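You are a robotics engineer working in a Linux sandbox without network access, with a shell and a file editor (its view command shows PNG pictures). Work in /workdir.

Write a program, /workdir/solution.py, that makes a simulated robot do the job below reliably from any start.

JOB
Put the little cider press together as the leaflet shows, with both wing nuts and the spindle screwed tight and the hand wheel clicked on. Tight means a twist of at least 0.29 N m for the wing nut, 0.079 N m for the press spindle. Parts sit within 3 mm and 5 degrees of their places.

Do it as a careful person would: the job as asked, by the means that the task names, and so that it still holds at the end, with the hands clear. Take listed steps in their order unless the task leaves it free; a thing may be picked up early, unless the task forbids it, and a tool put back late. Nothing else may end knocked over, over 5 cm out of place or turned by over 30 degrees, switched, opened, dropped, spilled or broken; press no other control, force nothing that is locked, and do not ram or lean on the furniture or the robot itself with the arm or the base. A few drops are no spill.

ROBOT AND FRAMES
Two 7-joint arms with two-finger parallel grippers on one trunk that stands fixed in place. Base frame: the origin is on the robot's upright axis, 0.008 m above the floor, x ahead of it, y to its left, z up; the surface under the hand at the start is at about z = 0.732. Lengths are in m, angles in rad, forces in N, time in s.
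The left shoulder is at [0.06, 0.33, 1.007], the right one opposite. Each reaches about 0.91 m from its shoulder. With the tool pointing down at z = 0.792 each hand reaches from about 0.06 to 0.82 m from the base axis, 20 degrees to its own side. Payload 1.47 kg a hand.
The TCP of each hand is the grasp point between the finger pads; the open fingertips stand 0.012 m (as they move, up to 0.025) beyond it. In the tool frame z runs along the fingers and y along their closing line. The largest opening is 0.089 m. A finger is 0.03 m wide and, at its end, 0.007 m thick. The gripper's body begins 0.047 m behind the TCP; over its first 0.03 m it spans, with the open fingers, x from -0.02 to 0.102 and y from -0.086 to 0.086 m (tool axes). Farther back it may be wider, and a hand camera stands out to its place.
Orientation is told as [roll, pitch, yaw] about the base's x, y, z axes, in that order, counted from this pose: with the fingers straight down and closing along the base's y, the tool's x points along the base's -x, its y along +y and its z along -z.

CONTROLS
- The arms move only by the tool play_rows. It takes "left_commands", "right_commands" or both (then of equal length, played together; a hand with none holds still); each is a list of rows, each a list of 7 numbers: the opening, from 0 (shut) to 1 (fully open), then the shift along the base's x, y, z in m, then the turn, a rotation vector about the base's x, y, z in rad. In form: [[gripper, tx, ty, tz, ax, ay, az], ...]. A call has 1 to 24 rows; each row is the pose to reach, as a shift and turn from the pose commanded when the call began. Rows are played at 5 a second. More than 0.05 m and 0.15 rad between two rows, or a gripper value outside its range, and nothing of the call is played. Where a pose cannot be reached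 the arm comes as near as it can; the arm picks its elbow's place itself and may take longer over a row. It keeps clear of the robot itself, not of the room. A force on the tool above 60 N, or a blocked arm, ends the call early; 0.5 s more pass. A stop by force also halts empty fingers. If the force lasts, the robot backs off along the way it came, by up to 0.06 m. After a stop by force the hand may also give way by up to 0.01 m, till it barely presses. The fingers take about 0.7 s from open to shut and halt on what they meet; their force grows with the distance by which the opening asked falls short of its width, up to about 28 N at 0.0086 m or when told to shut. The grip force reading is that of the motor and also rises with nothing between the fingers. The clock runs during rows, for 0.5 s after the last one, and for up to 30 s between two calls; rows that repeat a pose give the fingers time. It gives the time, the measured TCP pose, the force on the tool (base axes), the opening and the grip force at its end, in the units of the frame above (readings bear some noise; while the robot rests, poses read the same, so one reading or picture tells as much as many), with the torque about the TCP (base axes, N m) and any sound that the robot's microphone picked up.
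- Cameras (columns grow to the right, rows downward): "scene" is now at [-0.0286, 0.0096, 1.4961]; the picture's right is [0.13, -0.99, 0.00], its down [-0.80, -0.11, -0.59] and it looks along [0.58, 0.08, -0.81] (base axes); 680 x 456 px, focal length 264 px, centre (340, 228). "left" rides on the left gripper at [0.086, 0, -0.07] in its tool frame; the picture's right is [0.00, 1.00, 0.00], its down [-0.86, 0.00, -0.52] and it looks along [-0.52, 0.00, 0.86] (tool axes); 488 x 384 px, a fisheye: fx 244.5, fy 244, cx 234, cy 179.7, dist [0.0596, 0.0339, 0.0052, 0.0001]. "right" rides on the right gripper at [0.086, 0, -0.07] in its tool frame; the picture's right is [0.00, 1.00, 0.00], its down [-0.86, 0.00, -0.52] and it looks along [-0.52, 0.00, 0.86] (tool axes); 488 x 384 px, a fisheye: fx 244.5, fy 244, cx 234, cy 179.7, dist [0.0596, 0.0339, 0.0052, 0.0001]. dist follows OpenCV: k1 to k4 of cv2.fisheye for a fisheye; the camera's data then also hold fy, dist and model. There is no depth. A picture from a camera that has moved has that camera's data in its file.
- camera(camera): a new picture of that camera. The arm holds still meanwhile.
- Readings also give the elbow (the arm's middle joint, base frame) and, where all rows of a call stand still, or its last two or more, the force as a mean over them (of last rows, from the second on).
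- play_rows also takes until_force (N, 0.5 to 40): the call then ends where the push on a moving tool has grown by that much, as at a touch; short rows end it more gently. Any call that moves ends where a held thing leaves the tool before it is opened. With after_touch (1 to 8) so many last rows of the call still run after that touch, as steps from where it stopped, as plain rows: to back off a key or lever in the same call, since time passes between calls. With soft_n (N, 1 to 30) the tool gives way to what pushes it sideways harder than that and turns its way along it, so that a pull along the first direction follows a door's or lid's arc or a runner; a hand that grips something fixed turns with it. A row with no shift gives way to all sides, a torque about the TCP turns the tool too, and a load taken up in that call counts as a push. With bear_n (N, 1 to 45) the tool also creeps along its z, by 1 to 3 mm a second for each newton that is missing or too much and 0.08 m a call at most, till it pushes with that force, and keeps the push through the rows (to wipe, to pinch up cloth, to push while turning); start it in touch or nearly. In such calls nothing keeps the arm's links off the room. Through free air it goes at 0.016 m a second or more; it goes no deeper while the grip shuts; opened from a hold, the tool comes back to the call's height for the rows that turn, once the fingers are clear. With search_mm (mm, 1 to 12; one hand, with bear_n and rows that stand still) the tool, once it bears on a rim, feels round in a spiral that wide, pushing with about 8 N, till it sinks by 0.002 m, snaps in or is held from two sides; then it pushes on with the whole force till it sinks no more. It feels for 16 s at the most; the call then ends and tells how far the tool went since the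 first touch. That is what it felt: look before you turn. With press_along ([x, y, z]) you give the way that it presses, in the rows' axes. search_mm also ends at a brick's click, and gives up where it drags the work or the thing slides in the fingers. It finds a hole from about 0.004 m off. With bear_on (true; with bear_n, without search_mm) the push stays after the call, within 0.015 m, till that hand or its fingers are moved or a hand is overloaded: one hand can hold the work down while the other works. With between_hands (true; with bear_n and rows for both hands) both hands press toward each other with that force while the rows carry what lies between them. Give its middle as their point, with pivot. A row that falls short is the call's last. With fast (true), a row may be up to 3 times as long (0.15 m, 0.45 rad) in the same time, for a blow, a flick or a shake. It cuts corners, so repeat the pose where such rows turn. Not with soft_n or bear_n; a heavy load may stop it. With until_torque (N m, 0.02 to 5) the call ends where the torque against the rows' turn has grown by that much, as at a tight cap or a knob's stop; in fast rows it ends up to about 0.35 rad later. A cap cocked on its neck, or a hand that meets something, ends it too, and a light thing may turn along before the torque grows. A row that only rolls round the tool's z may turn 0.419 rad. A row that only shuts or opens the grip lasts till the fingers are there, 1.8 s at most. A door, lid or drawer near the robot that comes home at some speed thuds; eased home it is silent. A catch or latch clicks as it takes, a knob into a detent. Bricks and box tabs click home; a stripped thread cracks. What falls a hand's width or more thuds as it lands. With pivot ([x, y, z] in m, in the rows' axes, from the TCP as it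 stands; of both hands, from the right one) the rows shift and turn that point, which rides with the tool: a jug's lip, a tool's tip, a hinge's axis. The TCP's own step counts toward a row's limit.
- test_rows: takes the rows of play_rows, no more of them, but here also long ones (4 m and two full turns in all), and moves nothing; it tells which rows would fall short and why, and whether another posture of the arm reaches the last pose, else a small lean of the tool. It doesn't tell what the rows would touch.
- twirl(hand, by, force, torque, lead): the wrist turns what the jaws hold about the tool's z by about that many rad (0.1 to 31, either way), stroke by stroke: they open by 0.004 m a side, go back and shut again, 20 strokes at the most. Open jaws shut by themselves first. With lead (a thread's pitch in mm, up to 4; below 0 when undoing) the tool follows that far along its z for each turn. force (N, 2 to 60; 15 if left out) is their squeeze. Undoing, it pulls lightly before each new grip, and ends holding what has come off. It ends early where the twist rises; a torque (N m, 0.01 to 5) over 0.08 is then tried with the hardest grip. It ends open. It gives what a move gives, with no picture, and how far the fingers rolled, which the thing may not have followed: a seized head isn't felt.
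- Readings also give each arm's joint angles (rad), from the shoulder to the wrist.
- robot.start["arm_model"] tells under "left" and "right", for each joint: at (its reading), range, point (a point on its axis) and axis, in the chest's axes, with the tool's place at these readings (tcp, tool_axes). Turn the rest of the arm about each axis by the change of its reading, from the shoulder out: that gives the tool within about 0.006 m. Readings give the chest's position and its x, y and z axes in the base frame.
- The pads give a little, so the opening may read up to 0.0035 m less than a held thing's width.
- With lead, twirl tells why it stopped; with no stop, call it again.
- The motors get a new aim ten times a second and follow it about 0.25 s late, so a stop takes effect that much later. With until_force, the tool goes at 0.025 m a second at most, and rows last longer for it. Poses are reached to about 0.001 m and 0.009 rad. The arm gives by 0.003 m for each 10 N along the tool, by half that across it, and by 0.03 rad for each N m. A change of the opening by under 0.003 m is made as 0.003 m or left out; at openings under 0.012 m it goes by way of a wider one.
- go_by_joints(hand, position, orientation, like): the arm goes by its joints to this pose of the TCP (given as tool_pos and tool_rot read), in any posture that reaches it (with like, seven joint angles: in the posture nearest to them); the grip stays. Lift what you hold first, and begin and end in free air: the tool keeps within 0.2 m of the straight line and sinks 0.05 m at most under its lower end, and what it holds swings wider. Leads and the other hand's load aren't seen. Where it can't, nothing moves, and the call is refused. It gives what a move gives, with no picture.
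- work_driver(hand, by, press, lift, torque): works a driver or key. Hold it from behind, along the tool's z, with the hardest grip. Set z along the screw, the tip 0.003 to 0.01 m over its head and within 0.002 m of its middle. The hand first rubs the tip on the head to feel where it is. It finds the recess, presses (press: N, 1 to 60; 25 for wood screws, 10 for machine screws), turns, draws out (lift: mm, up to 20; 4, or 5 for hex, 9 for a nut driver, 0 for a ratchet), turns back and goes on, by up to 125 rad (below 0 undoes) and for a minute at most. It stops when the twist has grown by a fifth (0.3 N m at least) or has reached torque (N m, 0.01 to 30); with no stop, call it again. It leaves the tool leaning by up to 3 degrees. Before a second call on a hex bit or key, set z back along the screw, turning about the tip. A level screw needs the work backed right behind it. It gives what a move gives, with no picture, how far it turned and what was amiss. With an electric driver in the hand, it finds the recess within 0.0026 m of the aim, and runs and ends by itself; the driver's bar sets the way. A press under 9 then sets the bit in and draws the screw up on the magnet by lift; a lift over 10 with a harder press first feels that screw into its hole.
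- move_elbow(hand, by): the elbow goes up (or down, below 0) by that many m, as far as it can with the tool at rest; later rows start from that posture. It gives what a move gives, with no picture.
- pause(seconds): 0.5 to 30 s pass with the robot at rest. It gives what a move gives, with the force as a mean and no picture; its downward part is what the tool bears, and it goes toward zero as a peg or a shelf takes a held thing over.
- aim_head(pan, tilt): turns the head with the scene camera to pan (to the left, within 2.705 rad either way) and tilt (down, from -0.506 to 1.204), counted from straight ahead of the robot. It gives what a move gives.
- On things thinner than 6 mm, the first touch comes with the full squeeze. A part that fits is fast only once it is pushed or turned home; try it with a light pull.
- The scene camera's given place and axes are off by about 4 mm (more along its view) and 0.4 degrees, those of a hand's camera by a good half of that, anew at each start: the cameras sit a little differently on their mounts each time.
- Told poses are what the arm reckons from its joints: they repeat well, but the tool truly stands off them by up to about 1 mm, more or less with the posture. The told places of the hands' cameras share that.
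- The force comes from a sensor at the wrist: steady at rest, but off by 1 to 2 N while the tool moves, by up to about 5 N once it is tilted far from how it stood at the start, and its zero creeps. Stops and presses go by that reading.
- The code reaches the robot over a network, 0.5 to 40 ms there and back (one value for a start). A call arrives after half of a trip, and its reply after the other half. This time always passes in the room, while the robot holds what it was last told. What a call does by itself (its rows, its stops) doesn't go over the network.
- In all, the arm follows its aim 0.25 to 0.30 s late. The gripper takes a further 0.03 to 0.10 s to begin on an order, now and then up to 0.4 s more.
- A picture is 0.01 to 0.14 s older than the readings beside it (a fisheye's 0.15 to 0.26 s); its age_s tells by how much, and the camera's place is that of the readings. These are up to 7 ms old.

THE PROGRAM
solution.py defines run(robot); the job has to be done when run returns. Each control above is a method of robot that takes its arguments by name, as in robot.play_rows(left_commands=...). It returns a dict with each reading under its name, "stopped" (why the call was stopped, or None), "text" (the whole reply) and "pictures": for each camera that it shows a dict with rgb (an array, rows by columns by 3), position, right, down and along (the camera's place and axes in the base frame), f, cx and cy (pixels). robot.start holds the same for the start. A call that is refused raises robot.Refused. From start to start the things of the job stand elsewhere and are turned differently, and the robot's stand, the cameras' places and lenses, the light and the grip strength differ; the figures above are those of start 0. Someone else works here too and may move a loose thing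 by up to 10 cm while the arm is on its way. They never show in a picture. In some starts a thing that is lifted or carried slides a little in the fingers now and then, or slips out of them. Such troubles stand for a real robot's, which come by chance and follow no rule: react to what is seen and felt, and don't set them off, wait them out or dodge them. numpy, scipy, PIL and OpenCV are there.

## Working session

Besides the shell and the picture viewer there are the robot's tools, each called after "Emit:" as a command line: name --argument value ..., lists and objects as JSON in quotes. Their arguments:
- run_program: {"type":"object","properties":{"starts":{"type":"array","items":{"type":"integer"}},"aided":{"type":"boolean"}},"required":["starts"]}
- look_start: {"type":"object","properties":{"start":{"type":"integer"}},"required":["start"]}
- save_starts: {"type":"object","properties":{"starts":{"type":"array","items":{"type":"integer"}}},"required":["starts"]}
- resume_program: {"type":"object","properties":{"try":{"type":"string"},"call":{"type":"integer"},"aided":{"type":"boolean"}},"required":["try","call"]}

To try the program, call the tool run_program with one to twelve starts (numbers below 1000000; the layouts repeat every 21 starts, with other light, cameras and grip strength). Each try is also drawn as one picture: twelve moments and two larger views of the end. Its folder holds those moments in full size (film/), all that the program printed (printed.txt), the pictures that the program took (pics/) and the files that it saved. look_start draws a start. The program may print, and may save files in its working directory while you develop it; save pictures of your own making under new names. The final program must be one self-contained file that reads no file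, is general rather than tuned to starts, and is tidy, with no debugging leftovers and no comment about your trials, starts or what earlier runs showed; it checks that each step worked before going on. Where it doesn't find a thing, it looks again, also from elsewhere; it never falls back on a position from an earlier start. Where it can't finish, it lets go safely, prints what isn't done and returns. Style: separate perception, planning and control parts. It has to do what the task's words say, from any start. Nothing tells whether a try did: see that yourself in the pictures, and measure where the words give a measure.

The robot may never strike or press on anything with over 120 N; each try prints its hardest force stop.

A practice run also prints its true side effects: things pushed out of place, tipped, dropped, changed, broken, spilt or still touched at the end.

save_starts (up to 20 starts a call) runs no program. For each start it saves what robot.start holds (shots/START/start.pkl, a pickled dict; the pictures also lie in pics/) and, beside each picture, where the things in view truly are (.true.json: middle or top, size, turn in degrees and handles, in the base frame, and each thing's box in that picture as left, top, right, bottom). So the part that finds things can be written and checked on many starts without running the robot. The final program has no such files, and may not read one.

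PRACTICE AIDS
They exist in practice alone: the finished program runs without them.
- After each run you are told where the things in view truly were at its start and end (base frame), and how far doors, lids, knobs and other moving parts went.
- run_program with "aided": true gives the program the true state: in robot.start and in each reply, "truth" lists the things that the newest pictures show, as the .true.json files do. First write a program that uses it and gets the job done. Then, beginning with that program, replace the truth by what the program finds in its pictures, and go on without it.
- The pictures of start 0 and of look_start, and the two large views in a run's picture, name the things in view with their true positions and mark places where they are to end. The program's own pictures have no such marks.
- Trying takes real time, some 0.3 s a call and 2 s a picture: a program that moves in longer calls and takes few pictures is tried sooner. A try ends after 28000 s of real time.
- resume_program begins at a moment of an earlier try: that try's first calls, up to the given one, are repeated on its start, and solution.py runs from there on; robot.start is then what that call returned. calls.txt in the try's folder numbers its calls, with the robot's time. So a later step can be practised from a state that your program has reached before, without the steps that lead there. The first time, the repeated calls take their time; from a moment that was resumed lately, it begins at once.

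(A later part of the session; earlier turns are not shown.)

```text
truly, at the start (base frame, m): press pan middle [0.601, 0.14, 0.848], turned -87.0 degrees; oak stave middle [0.68, 0.531, 0.802], turned -96.0 degrees; oak stave middle [0.736, 0.525, 0.802], turned -96.0 degrees; oak stave middle [0.675, 0.489, 0.802], turned -96.0 degrees; oak stave middle [0.731, 0.483, 0.802], turned -96.0 degrees; oak stave middle [0.671, 0.447, 0.802], turned -96.0 degrees; oak stave middle [0.726, 0.441, 0.802], turned -96.0 degrees; oak stave middle [0.666, 0.406, 0.802], turned -96.0 degrees; oak stave middle [0.721, 0.4, 0.802], turned -96.0 degrees; oak stave middle [0.661, 0.364, 0.802], turned -96.0 degrees; oak stave middle [0.717, 0.358, 0.802], turned -96.0 degrees; oak stave middle [0.656, 0.322, 0.802], turned -96.0 degrees; oak stave middle [0.712, 0.316, 0.802], turned -96.0 degrees; drain plate middle [0.522, 0.624, 0.752], turned -9.0 degrees; basket hoop middle [0.497, 0.401, 0.752], turned -55.0 degrees; press ram middle [0.633, -0.06, 0.801], turned -92.0 degrees
truly, at the end (base frame, m): press pan middle [0.427, 0.068, 0.848], turned -91.0 degrees; oak stave middle [0.487, 0.113, 0.822], turned -136.0 degrees; oak stave middle [0.503, 0.049, 0.822], turned 164.0 degrees; oak stave middle [0.393, 0.115, 0.822], turned 133.0 degrees; oak stave middle [0.375, 0.051, 0.822], turned -167.0 degrees; oak stave middle [0.455, 0.003, 0.822], turned 104.0 degrees; oak stave middle [0.503, 0.083, 0.822], turned 14.0 degrees; oak stave middle [0.42, 0.004, 0.822], turned -105.0 degrees; oak stave middle [0.375, 0.086, 0.822], turned 164.0 degrees; oak stave middle [0.458, 0.131, 0.822], turned -107.0 degrees; oak stave middle [0.485, 0.02, 0.822], turned -46.0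 degrees; oak stave middle [0.424, 0.131, 0.822], turned -76.0 degrees; oak stave middle [0.391, 0.022, 0.822], turned -136.0 degrees; basket hoop middle [0.439, 0.067, 0.864], turned 35.0 degrees; press ram middle [0.438, 0.068, 0.837], turned -4.0 degrees; press crossbar middle [0.439, 0.067, 0.931], turned -91.0 degrees
er 5N left 8.7 dxy [-0.4  0.3] F [ 0.4 -0.1 -0.8]
   #454 search z 956.6
   fit_seated  v0457r sup 0.68 n 118 at [432.6 -26.7 940.4] d [-0.8  0.6 -1.5] [-0.   0.1 -0. ]
   fit_seated  v0460r v0462r sup 0.20 n 302 at [432.5 -27.2 941.9] d [-0.8  0.  -0.1] [ 0.1 -0.1 -4.7]
Trouble: the nut does not sit in its place.
== #462 mounting the nut t=881 real=968
   search nut sup 0.18 n 454 at [440.8 -60.1 753.6] scores [0.61, 0.48, 0.4]
   search nut sup 0.53 n 426 at [773.3 -85.1 749.5] scores [1.2, 0.44, 0.39]
Trouble: the right arm falls short.
== #494 mounting the nut t=941 real=1019
Trouble: the right arm falls short.
== #502 mounting the nut t=949 real=1025
Trouble: the right arm falls short.
== #510 mounting the nut t=957 real=1031
Trouble: the right arm falls short.
== #518 mounting the nut t=966 real=1037
Trouble: the right arm falls short.
Not done: mounting the nut; screwing the nut tight; mounting the spindle; screwing the spindle tight; mounting the wheel; clicking the wheel on.
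............................................................................................................................................................................................................................................................................................................................................................................................................................................................................................................................................................................................................................................................................................................................................................................................................................................................................................................................................................................................................................................................................................................................................................................................................................................................................................................................................................................................................................................................................................................................................................

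start 29: the program ran to its end; ended at 914 s after 465 calls; force stops 0; side effects: none; picture: runs/025_start29/film.png
truly, at the start (base frame, m): press pan middle [0.509, -0.037, 0.851], turned 86.0 degrees; oak stave middle [0.706, 0.342, 0.805], turned -97.0 degrees; oak stave middle [0.761, 0.336, 0.805], turned -97.0 degrees; oak stave middle [0.701, 0.3, 0.805], turned -97.0 degrees; oak stave middle [0.756, 0.294, 0.805], turned -97.0 degrees; oak stave middle [0.696, 0.259, 0.805], turned -97.0 degrees; oak stave middle [0.752, 0.252, 0.805], turned -97.0 degrees; oak stave middle [0.691, 0.217, 0.805], turned -97.0 degrees; oak stave middle [0.747, 0.211, 0.805], turned -97.0 degrees; oak stave middle [0.686, 0.175, 0.805], turned -97.0 degrees; oak stave middle [0.742, 0.169, 0.805], turned -97.0 degrees; oak stave middle [0.682, 0.133, 0.805], turned -97.0 degrees; oak stave middle [0.737, 0.127, 0.805], turned -97.0 degrees; drain plate middle [0.435, 0.396, 0.755], turned -81.0 degrees; basket hoop middle [0.527, 0.204, 0.755], turned -92.0 degrees; press ram middle [0.609, -0.243, 0.804], turned -93.0 degrees
truly, at the end (base frame, m): press pan middle [0.509, -0.037, 0.851], turned 86.0 degrees; oak stave middle [0.454, 0.013, 0.825], turned 131.0 degrees; oak stave middle [0.433, -0.05, 0.825], turned -169.0 degrees; oak stave middle [0.477, -0.099, 0.825], turned -108.0 degrees; oak stave middle [0.435, -0.016, 0.825], turned -18.0 degrees; oak stave middle [0.485, 0.028, 0.825], turned -78.0 degrees; oak stave middle [0.448, -0.08, 0.825], turned -138.0 degrees; oak stave middle [0.519, 0.026, 0.825], turned -109.0 degrees; oak stave middle [0.542, -0.086, 0.825], turned -49.0 degrees; oak stave middle [0.511, -0.102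, 0.825], turned 102.0 degrees; oak stave middle [0.562, -0.023, 0.825], turned 11.0 degrees; oak stave middle [0.547, 0.007, 0.825], turned -139.0 degrees; oak stave middle [0.56, -0.057, 0.825], turned -18.0 degrees; basket hoop middle [0.497, -0.037, 0.867], turned -156.0 degrees; press ram middle [0.498, -0.036, 0.84], turned -7.0 degrees; press crossbar middle [0.498, -0.036, 0.934], turned -94.0 degrees
0.3 -0.3  0.8] [-1.  -1.9 -0.3]
== #448 mounting the nut t=871 real=880
Trouble: the nut cannot be taken.
   find_press  sup 0.56 n 2193 at [497.2 -36.1 742.4] d [-0.4  0.3 -0. ] [ 0.  0. -0.]
   fit_resting board v0453r v0451r v0455r sup 0.67 n 644 at [ 682.3 -355.6  745. ] d [ 0.4 -0.1  0.6] [0. 0. 0.]
   fit_resting wheel v0453r v0451r v0455r sup 0.73 n 716 at [ 771.3 -461.4  743.5] d [ 0.4 -0.3 -0.5] [-0.3 -0.5 -0. ]
   fit_resting spindle v0451r v0453r v0457r sup 0.43 n 468 at [ 564.1 -361.3  765.7] d [2.3 3.2 6.7] [ 14.  -12.7   1.8]
   fit_resting nut v0451r v0457r v0453r sup 0.52 n 330 at [ 432.7 -350.3  751.7] d [-0.1  0.3 -1.2] [-1.4  3.9  1.1]
   fit_resting nut v0451r v0457r v0453r sup 0.52 n 220 at [ 433.  -350.3  751.8] d [ 0.4 -0.3  0.4] [-2.9 -0.8  1.1]
== #464 mounting the nut t=905 real=912
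Trouble: the nut cannot be taken.
Not done: mounting the nut; screwing the nut tight; mounting the spindle; screwing the spindle tight; mounting the wheel; clicking the wheel on.
............................................................................................................................................................................................................................................................................................................................................................................................................................................................................................................................................................................................................................................................................................................................................................................................................................................................................................................................................................................................................................................................................................................................................................................................................................................................................................................................................................................................................................................................................................................................................................

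start 30: the program ran to its end; ended at 1081 s after 546 calls; force stops 0; side effects: none; picture: runs/025_start30/film.png
truly, at the start (base frame, m): press pan middle [0.607, 0.048, 0.838], turned -85.0 degrees; oak stave middle [0.674, 0.478, 0.792], turned -91.0 degrees; oak stave middle [0.73, 0.478, 0.792], turned -91.0 degrees; oak stave middle [0.673, 0.436, 0.792], turned -91.0 degrees; oak stave middle [0.729, 0.436, 0.792], turned -91.0 degrees; oak stave middle [0.673, 0.394, 0.792], turned -91.0 degrees; oak stave middle [0.729, 0.394, 0.792], turned -91.0 degrees; oak stave middle [0.672, 0.352, 0.792], turned -91.0 degrees; oak stave middle [0.728, 0.352, 0.792], turned -91.0 degrees; oak stave middle [0.671, 0.31, 0.792], turned -91.0 degrees; oak stave middle [0.727, 0.31, 0.792], turned -91.0 degrees; oak stave middle [0.671, 0.268, 0.792], turned -91.0 degrees; oak stave middle [0.727, 0.268, 0.792], turned -91.0 degrees; drain plate middle [0.362, 0.476, 0.742], turned -66.0 degrees; basket hoop middle [0.469, 0.292, 0.742], turned -179.0 degrees; press ram middle [0.644, -0.147, 0.791], turned -83.0 degrees
truly, at the end (base frame, m): press pan middle [0.51, 0.019, 0.838], turned -87.0 degrees; oak stave middle [0.565, 0.069, 0.812], turned -132.0 degrees; oak stave middle [0.585, 0.007, 0.812], turned -11.0 degrees; oak stave middle [0.472, 0.063, 0.812], turned 138.0 degrees; oak stave middle [0.458, 0.0, 0.812], turned -162.0 degrees; oak stave middle [0.542, -0.042, 0.812], turned 108.0 degrees; oak stave middle [0.583, 0.041, 0.812], turned 18.0 degrees; oak stave middle [0.535, 0.085, 0.812], turned -102.0 degrees; oak stave middle [0.57, -0.024, 0.812], turned -41.0 degrees; oak stave middle [0.5, 0.083, 0.812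], turned -72.0 degrees; oak stave middle [0.477, -0.029, 0.812], turned -132.0 degrees; oak stave middle [0.508, -0.044, 0.812], turned -101.0 degrees; oak stave middle [0.456, 0.034, 0.812], turned -12.0 degrees; basket hoop middle [0.52, 0.019, 0.854], turned -54.0 degrees; press ram middle [0.52, 0.021, 0.827], turned -109.0 degrees; press crossbar middle [0.521, 0.021, 0.921], turned 93.0 degrees
v0526l sup 0.22 n 135 at [526.2 -83.5 939. ] d [-0.   0.4  0.1] [ -0.5  -1.5 146.8]
Trouble: the nut is not where it was.
   find_press  sup 0.50 n 2401 at [519.7  20.5 731.6] d [-0.7 -0.   0.2] [0.  0.  0.2]
   fit_resting board v0531r v0533r v0529r sup 0.55 n 634 at [ 696.3 -285.7  732. ] d [0.3 1.  1. ] [ 0.   0.  -0.1]
   fit_resting wheel v0531r v0529r v0535r sup 0.59 n 609 at [ 634.2 -291.3  739.8] d [-2.6 -0.6  6. ] [-2.4  7.8  0. ]
   fit_resting spindle v0531r v0529r v0533r sup 0.41 n 520 at [ 774.6 -430.2  747. ] d [0.1 1.1 0.1] [-0.  0. -0.]
   fit_resting nut v0531r v0533r v0535r sup 0.58 n 435 at [ 833.6 -258.9  738.9] d [ 0.8  0.9 -0.6] [1.3 0.3 0. ]
== #543 screwing the nut tight t=1068 real=1334
   fit_screw  v0545l sup 0.23 n 138 at [525.1 -83.5 940.8] d [-0.7  0.3  1.7] [-0.2 -1.3 90.9]
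Trouble: the nut is not where it was.
Not done: screwing the nut tight; mounting the nut; mounting the spindle; screwing the spindle tight; mounting the wheel; clicking the wheel on.
............................................................................................................................................................................................................................................................................................................................................................................................................................................................................................................................................................................................................................................................................................................................................................................................................................................................................................................................................................................................................................................................................................................................................................................................................................................................................................................................................................................................................................................................................................................................................................

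start 31: the program ran to its end; ended at 1592 s after 803 calls; force stops 1, the hardest at 60 N; side effects: none; picture: runs/025_start31/film.png
truly, at the start (base frame, m): press pan middle [0.585, 0.089, 0.842], turned -93.0 degrees; oak stave middle [0.673, 0.478, 0.796], turned -93.0 degrees; oak stave middle [0.729, 0.475, 0.796], turned -93.0 degrees; oak stave middle [0.671, 0.436, 0.796], turned -93.0 degrees; oak stave middle [0.727, 0.433, 0.796], turned -93.0 degrees; oak stave middle [0.669, 0.394, 0.796], turned -93.0 degrees; oak stave middle [0.725, 0.391, 0.796], turned -93.0 degrees; oak stave middle [0.667, 0.352, 0.796], turned -93.0 degrees; oak stave middle [0.723, 0.349, 0.796], turned -93.0 degrees; oak stave middle [0.665, 0.31, 0.796], turned -93.0 degrees; oak stave middle [0.721, 0.307, 0.796], turned -93.0 degrees; oak stave middle [0.663, 0.268, 0.796], turned -93.0 degrees; oak stave middle [0.719, 0.265, 0.796], turned -93.0 degrees; drain plate middle [0.544, 0.519, 0.746], turned 159.0 degrees; basket hoop middle [0.532, 0.324, 0.746], turned -90.0 degrees; press ram middle [0.378, -0.192, 0.795], turned 63.0 degrees
truly, at the end (base frame, m): press pan middle [0.566, 0.072, 0.842], turned -94.0 degrees; oak stave middle [0.627, 0.115, 0.816], turned -138.0 degrees; oak stave middle [0.64, 0.051, 0.816], turned 161.0 degrees; oak stave middle [0.535, 0.121, 0.816], turned 131.0 degrees; oak stave middle [0.513, 0.058, 0.816], turned 12.0 degrees; oak stave middle [0.591, 0.007, 0.816], turned 102.0 degrees; oak stave middle [0.643, 0.084, 0.816], turned 11.0 degrees; oak stave middle [0.557, 0.008, 0.816], turned -109.0 degrees; oak stave middle [0.516, 0.092, 0.816], turned 162.0 degrees; oak stave middle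 [0.565, 0.136, 0.816], turned -78.0 degrees; oak stave middle [0.528, 0.028, 0.816], turned -139.0 degrees; oak stave middle [0.599, 0.134, 0.816], turned -109.0 degrees; oak stave middle [0.621, 0.022, 0.816], turned -48.0 degrees; basket hoop middle [0.578, 0.071, 0.858], turned -63.0 degrees; press ram middle [0.577, 0.071, 0.831], turned 179.0 degrees; press crossbar middle [0.578, 0.072, 0.925], turned 87.0 degrees
 48 tilt 0.5
   fit_screw  v0770r sup 0.56 n 148 at [578.1  72.  933.5] d [-0.  -0.5 -1.1] [0.3 0.  0. ]
== #770 mounting the wheel t=1516 real=2131
   fit_closely wheel v0774r v0778r sup 0.72 n 421 at [ 539.1 -240.7  745.7] d [ 0.6  0.2 -0.2] [0.3 1.8 0. ]
   fit_resting wheel v0782r sup 0.62 n 224 at [ 539.2 -240.9  745.8] d [ 0.1 -0.2  0.1] [-0.4  0.7  0. ]
   #784 lower 5N left 0.1 dxy [0.2 0.1] F [-0.3  0.4 -0.3]
   #785 shut 54.8 F [-0.6  1.2  0.2] tilt 2
   fit_held  v0788r sup 0.43 n 219 at [-0.3  0.5 23.7] d [-0.8 -0.5  0.6] [-0.  -0.6 -0. ]
   fit_press  v0788r sup 0.58 n 616 at [578.   71.3 732.7] d [-0.2 -0.2 -0.5] [ 0.   0.  -0.8]
   #790 lower 5N left 13.6 dxy [-0.5 -0. ] F [-0.4  0.4 -0.8]
   #791 search z 973.9
   fit_seated  v0794r sup 0.56 n 243 at [578.1  71.8 950.2] d [-0.   0.2  0.1] [ 0.2  0.9 -0. ]
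== #794 clicking the wheel on t=1571 real=2213
   #796 lower 3N left -0.8 dxy [-0.3 -0.5] F [-0.2  0.   0. ]
   #800 r ! heard: snap
The cider press is put together.
............................................................................................................................................................................................................................................................................................................................................................................................................................................................................................................................................................................................................................................................................................................................................................................................................................................................................................................................................................................................................................................................................................................................................................................................................................................................................................................................................................................................................................................................................................................................................................

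start 32: the program ran to its end; ended at 1593 s after 780 calls; force stops 0; side effects: none; picture: runs/025_start32/film.png
truly, at the start (base frame, m): press pan middle [0.672, 0.052, 0.856], turned -91.0 degrees; oak stave middle [0.64, 0.467, 0.81], turned -74.0 degrees; oak stave middle [0.694, 0.482, 0.81], turned -74.0 degrees; oak stave middle [0.651, 0.426, 0.81], turned -74.0 degrees; oak stave middle [0.705, 0.442, 0.81], turned -74.0 degrees; oak stave middle [0.663, 0.386, 0.81], turned -74.0 degrees; oak stave middle [0.717, 0.401, 0.81], turned -74.0 degrees; oak stave middle [0.675, 0.346, 0.81], turned -74.0 degrees; oak stave middle [0.728, 0.361, 0.81], turned -74.0 degrees; oak stave middle [0.686, 0.305, 0.81], turned -74.0 degrees; oak stave middle [0.74, 0.321, 0.81], turned -74.0 degrees; oak stave middle [0.698, 0.265, 0.81], turned -74.0 degrees; oak stave middle [0.751, 0.28, 0.81], turned -74.0 degrees; drain plate middle [0.478, 0.49, 0.76], turned -110.0 degrees; basket hoop middle [0.492, 0.288, 0.76], turned -8.0 degrees; press ram middle [0.677, -0.172, 0.809], turned -84.0 degrees
truly, at the end (base frame, m): press pan middle [0.448, 0.044, 0.856], turned -92.0 degrees; oak stave middle [0.445, 0.108, 0.83], turned -77.0 degrees; oak stave middle [0.411, -0.002, 0.83], turned -137.0 degrees; oak stave middle [0.479, 0.106, 0.83], turned -107.0 degrees; oak stave middle [0.504, -0.004, 0.83], turned -47.0 degrees; oak stave middle [0.44, -0.019, 0.83], turned -107.0 degrees; oak stave middle [0.396, 0.063, 0.83], turned -17.0 degrees; oak stave middle [0.474, -0.02, 0.83], turned 103.0 degrees; oak stave middle [0.523, 0.058, 0.83], turned 13.0 degrees; oak stave middle [0.414, 0.092, 0.83], turned 133.0 degrees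; oak stave middle [0.396, 0.029, 0.83], turned -167.0 degrees; oak stave middle [0.507, 0.088, 0.83], turned -137.0 degrees; oak stave middle [0.522, 0.025, 0.83], turned 163.0 degrees; drain plate middle [0.46, 0.044, 0.79], turned 68.0 degrees; basket hoop middle [0.458, 0.044, 0.872], turned 170.0 degrees; press ram middle [0.459, 0.043, 0.845], turned 4.0 degrees
 S1 S1 S1 S1 S-8 7 7 58 tilt 0.3
   fit_screw  v0749r sup 0.59 n 147 at [458.7  42.5 948.5] d [-0.4  0.1 -0.2] [ 0.1 -0.2 -0. ]
== #749 mounting the wheel t=1529 real=2095
   fit_closely wheel v0753r v0757r sup 0.54 n 436 at [ 781.4 -124.7  749.6] d [ 0.9 -0.2  1.8] [-2.1  1.5 -0.1]
   fit_resting wheel v0761r sup 0.62 n 242 at [ 782.1 -124.8  750. ] d [ 0.7 -0.1  0.4] [ 0.4  2.1 -0. ]
   #763 lower 5N left -0.1 dxy [-0.   0.2] F [ 0.  -0.7  0.2]
   #764 shut 55.6 F [-0.1 -1.   0.2] tilt 15
   fit_held  v0767r sup 0.51 n 228 at [-7.4 -0.2 25.3] d [-0.4 -0.6  0.4] [ 0.  -0.7  0.1]
   fit_press  v0767r sup 0.80 n 339 at [458.   43.9 748.7] d [-0.3 -0.7  0.7] [ 0.  0. -0.]
   #770 lower 5N left 1.6 dxy [ 0.5 -0.2] F [ 1.8 -1.7  0.7]
   fit_seated  v0773r sup 0.65 n 242 at [458.5  44.  966.1] d [0.  0.5 0.8] [-0.3  0.   0. ]
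== #773 clicking the wheel on t=1574 real=2138
   #775 lower 3N left -2.6 dxy [-0.5 -0.1] F [ 0.2 -0.3  0.4]
   #778 r ! heard: snap
The cider press is put together.
............................................................................................................................................................................................................................................................................................................................................................................................................................................................................................................................................................................................................................................................................................................................................................................................................................................................................................................................................................................................................................................................................................................................................................................................................................................................................................................................................................................................................................................................................................................................................................

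start 33: the program ran to its end; ended at 998 s after 461 calls; force stops 0; side effects: none; picture: runs/025_start33/film.png
truly, at the start (base frame, m): press pan middle [0.683, 0.095, 0.842], turned -83.0 degrees; oak stave middle [0.688, 0.487, 0.796], turned -81.0 degrees; oak stave middle [0.743, 0.495, 0.796], turned -81.0 degrees; oak stave middle [0.695, 0.445, 0.796], turned -81.0 degrees; oak stave middle [0.75, 0.454, 0.796], turned -81.0 degrees; oak stave middle [0.701, 0.404, 0.796], turned -81.0 degrees; oak stave middle [0.757, 0.413, 0.796], turned -81.0 degrees; oak stave middle [0.708, 0.362, 0.796], turned -81.0 degrees; oak stave middle [0.763, 0.371, 0.796], turned -81.0 degrees; oak stave middle [0.715, 0.321, 0.796], turned -81.0 degrees; oak stave middle [0.77, 0.33, 0.796], turned -81.0 degrees; oak stave middle [0.721, 0.279, 0.796], turned -81.0 degrees; oak stave middle [0.777, 0.288, 0.796], turned -81.0 degrees; drain plate middle [0.475, 0.541, 0.746], turned -10.0 degrees; basket hoop middle [0.557, 0.365, 0.747], turned -78.0 degrees; press ram middle [0.715, -0.108, 0.795], turned -76.0 degrees
truly, at the end (base frame, m): press pan middle [0.467, 0.065, 0.842], turned -87.0 degrees; oak stave middle [0.465, 0.001, 0.816], turned -102.0 degrees; oak stave middle [0.414, 0.079, 0.816], turned -12.0 degrees; oak stave middle [0.458, 0.129, 0.816], turned -72.0 degrees; oak stave middle [0.437, 0.019, 0.817], turned -132.0 degrees; oak stave middle [0.492, 0.133, 0.817], turned -102.0 degrees; oak stave middle [0.527, 0.022, 0.816], turned 139.0 degrees; oak stave middle [0.499, 0.004, 0.816], turned 108.0 degrees; oak stave middle [0.54, 0.087, 0.816], turned 18.0 degrees; oak stave middle [0.429, 0.11, 0.816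], turned 138.0 degrees; oak stave middle [0.419, 0.047, 0.817], turned -162.0 degrees; oak stave middle [0.522, 0.115, 0.816], turned -132.0 degrees; oak stave middle [0.543, 0.053, 0.816], turned -12.0 degrees; basket hoop middle [0.479, 0.064, 0.867], turned -104.0 degrees; press ram middle [0.478, 0.065, 0.831], turned 17.0 degrees; press crossbar middle [0.479, 0.065, 0.925], turned -87.0 degrees
365.3  746.3] d [ 0.1 -0.5  0.6] [ 0.1  0.8 -0.2]
== #444 mounting the nut t=957 real=1054
Trouble: the nut cannot be taken.
   find_press  sup 0.47 n 1971 at [478.2  66.  735.8] d [-0.2 -0.1 -0. ] [0.  0.  0.1]
   fit_resting board v0449r v0451r v0447r sup 0.76 n 627 at [ 792.4 -204.1  737.4] d [-0.2 -0.1  1.2] [0.  0.  0.1]
   fit_resting wheel v0449r v0451r sup 0.73 n 498 at [ 879.4 -288.6  737.3] d [-0.3  0.2  1.4] [-0.1  0.4  0. ]
   fit_resting spindle v0451r v0449r sup 0.48 n 352 at [822.8 -74.4 749.8] d [ 0.9  0.2 -0.3] [ 0.6 -0.9 -0.2]
   fit_resting nut v0449r v0451r v0447r sup 0.66 n 226 at [ 794.8 -364.9  746.1] d [0.5 1.6 1.1] [0.  0.1 1.6]
   fit_resting nut v0449r v0451r v0447r sup 0.67 n 336 at [ 794.6 -366.   745.9] d [-0.3 -1.1  0.1] [-2.3  1.4 -2.4]
== #460 mounting the nut t=990 real=1084
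Trouble: the nut cannot be taken.
Not done: mounting the nut; screwing the nut tight; mounting the spindle; screwing the spindle tight; mounting the wheel; clicking the wheel on.
............................................................................................................................................................................................................................................................................................................................................................................................................................................................................................................................................................................................................................................................................................................................................................................................................................................................................................................................................................................................................................................................................................................................................................................................................................................................................................................................................................................................................................................................................................................................................................

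start 34: the program ran to its end; ended at 793 s after 385 calls; force stops 0; side effects: none; picture: runs/025_start34/film.png
truly, at the start (base frame, m): press pan middle [0.615, 0.051, 0.852], turned 107.0 degrees; oak stave middle [0.647, 0.485, 0.806], turned -73.0 degrees; oak stave middle [0.701, 0.501, 0.806], turned -73.0 degrees; oak stave middle [0.659, 0.445, 0.806], turned -73.0 degrees; oak stave middle [0.712, 0.461, 0.806], turned -73.0 degrees; oak stave middle [0.671, 0.405, 0.806], turned -73.0 degrees; oak stave middle [0.724, 0.421, 0.806], turned -73.0 degrees; oak stave middle [0.683, 0.365, 0.806], turned -73.0 degrees; oak stave middle [0.736, 0.381, 0.806], turned -73.0 degrees; oak stave middle [0.695, 0.324, 0.806], turned -73.0 degrees; oak stave middle [0.748, 0.34, 0.806], turned -73.0 degrees; oak stave middle [0.707, 0.284, 0.806], turned -73.0 degrees; oak stave middle [0.76, 0.3, 0.806], turned -73.0 degrees; drain plate middle [0.392, 0.418, 0.756], turned -145.0 degrees; basket hoop middle [0.556, 0.278, 0.757], turned -79.0 degrees; press ram middle [0.717, -0.149, 0.805], turned -76.0 degrees
truly, at the end (base frame, m): press pan middle [0.506, 0.042, 0.852], turned 113.0 degrees; oak stave middle [0.456, 0.09, 0.826], turned -52.0 degrees; oak stave middle [0.471, -0.024, 0.826], turned -112.0 degrees; oak stave middle [0.487, 0.104, 0.826], turned -82.0 degrees; oak stave middle [0.553, 0.014, 0.827], turned -22.0 degrees; oak stave middle [0.505, -0.027, 0.826], turned -83.0 degrees; oak stave middle [0.724, 0.421, 0.806], turned -73.0 degrees; oak stave middle [0.536, -0.014, 0.826], turned 127.0 degrees; oak stave middle [0.736, 0.38, 0.806], turned -73.0 degrees; oak stave middle [0.435, 0.063, 0.826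], turned 157.0 degrees; oak stave middle [0.748, 0.34, 0.806], turned -73.0 degrees; oak stave middle [0.521, 0.099, 0.826], turned -112.0 degrees; oak stave middle [0.76, 0.3, 0.806], turned -73.0 degrees; drain plate middle [0.496, 0.038, 0.787], turned 105.0 degrees; basket hoop middle [0.556, 0.278, 0.757], turned -79.0 degrees; press ram middle [0.717, -0.149, 0.805], turned -76.0 degrees
l sup 0.14 n 264 at [503.8 169.5 756.8] d [ 6.   0.9 -0. ] [ 0.  0. -7.]
   search stave sup 0.19 n 281 at [545.3 626.4 756.8] scores [0.82, 0.76, 0.72]
Trouble: the stave is not to be found.
== #336 mounting the stave t=701 real=751
   search stave sup 0.22 n 241 at [497.8 168.9 756.8] scores [0.6, 0.56, 0.5]
   search stave sup 0.19 n 290 at [545.6 624.4 756.8] scores [0.83, 0.77, 0.77]
Trouble: the stave is not to be found.
== #358 mounting the stave t=742 real=783
   search stave sup 0.23 n 240 at [497.7 169.2 756.8] scores [0.62, 0.56, 0.49]
   fit_closely stave v0366l v0368l sup 0.14 n 264 at [504.  169.  756.8] d [ 6.3 -0.1  0. ] [ 0.  0. -6.]
   search stave sup 0.20 n 285 at [545.6 623.3 756.8] scores [0.86, 0.78, 0.78]
Trouble: the stave is not to be found.
Not done: mounting the stave; mounting the hoop; mounting the ram; mounting the beam; mounting the nut; screwing the nut tight; mounting the spindle; screwing the spindle tight; mounting the wheel; clicking the wheel on.
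............................................................................................................................................................................................................................................................................................................................................................................................................................................................................................................................................................................................................................................................................................................................................................................................................................................................................................................................................................................................................................................................................................................................................................................................................................................................................................................................................................................................................................................................................................................................................................
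```

```bash
cd /workdir && wc -l src/*.py && ls runs | tail -20
```

```text
  136 src/10_geometry.py
  124 src/20_shapes.py
  142 src/30_models.py
   90 src/35_kinds.py
   84 src/40_view.py
   90 src/45_fit.py
  195 src/50_search.py
   80 src/60_kinematics.py
  109 src/62_routes.py
   43 src/64_layout.py
  249 src/66_grasps.py
  103 src/70_control.py
  211 src/72_hand.py
  102 src/78_lookout.py
  160 src/80_job.py
 1918 total
021_start0
021_start1
021_start5
022_start0
022_start1
023_start0
023_start1
024_start1
025_start23
025_start24
025_start25
025_start26
025_start27
025_start28
025_start29
025_start30
025_start31
025_start32
025_start33
025_start34
```

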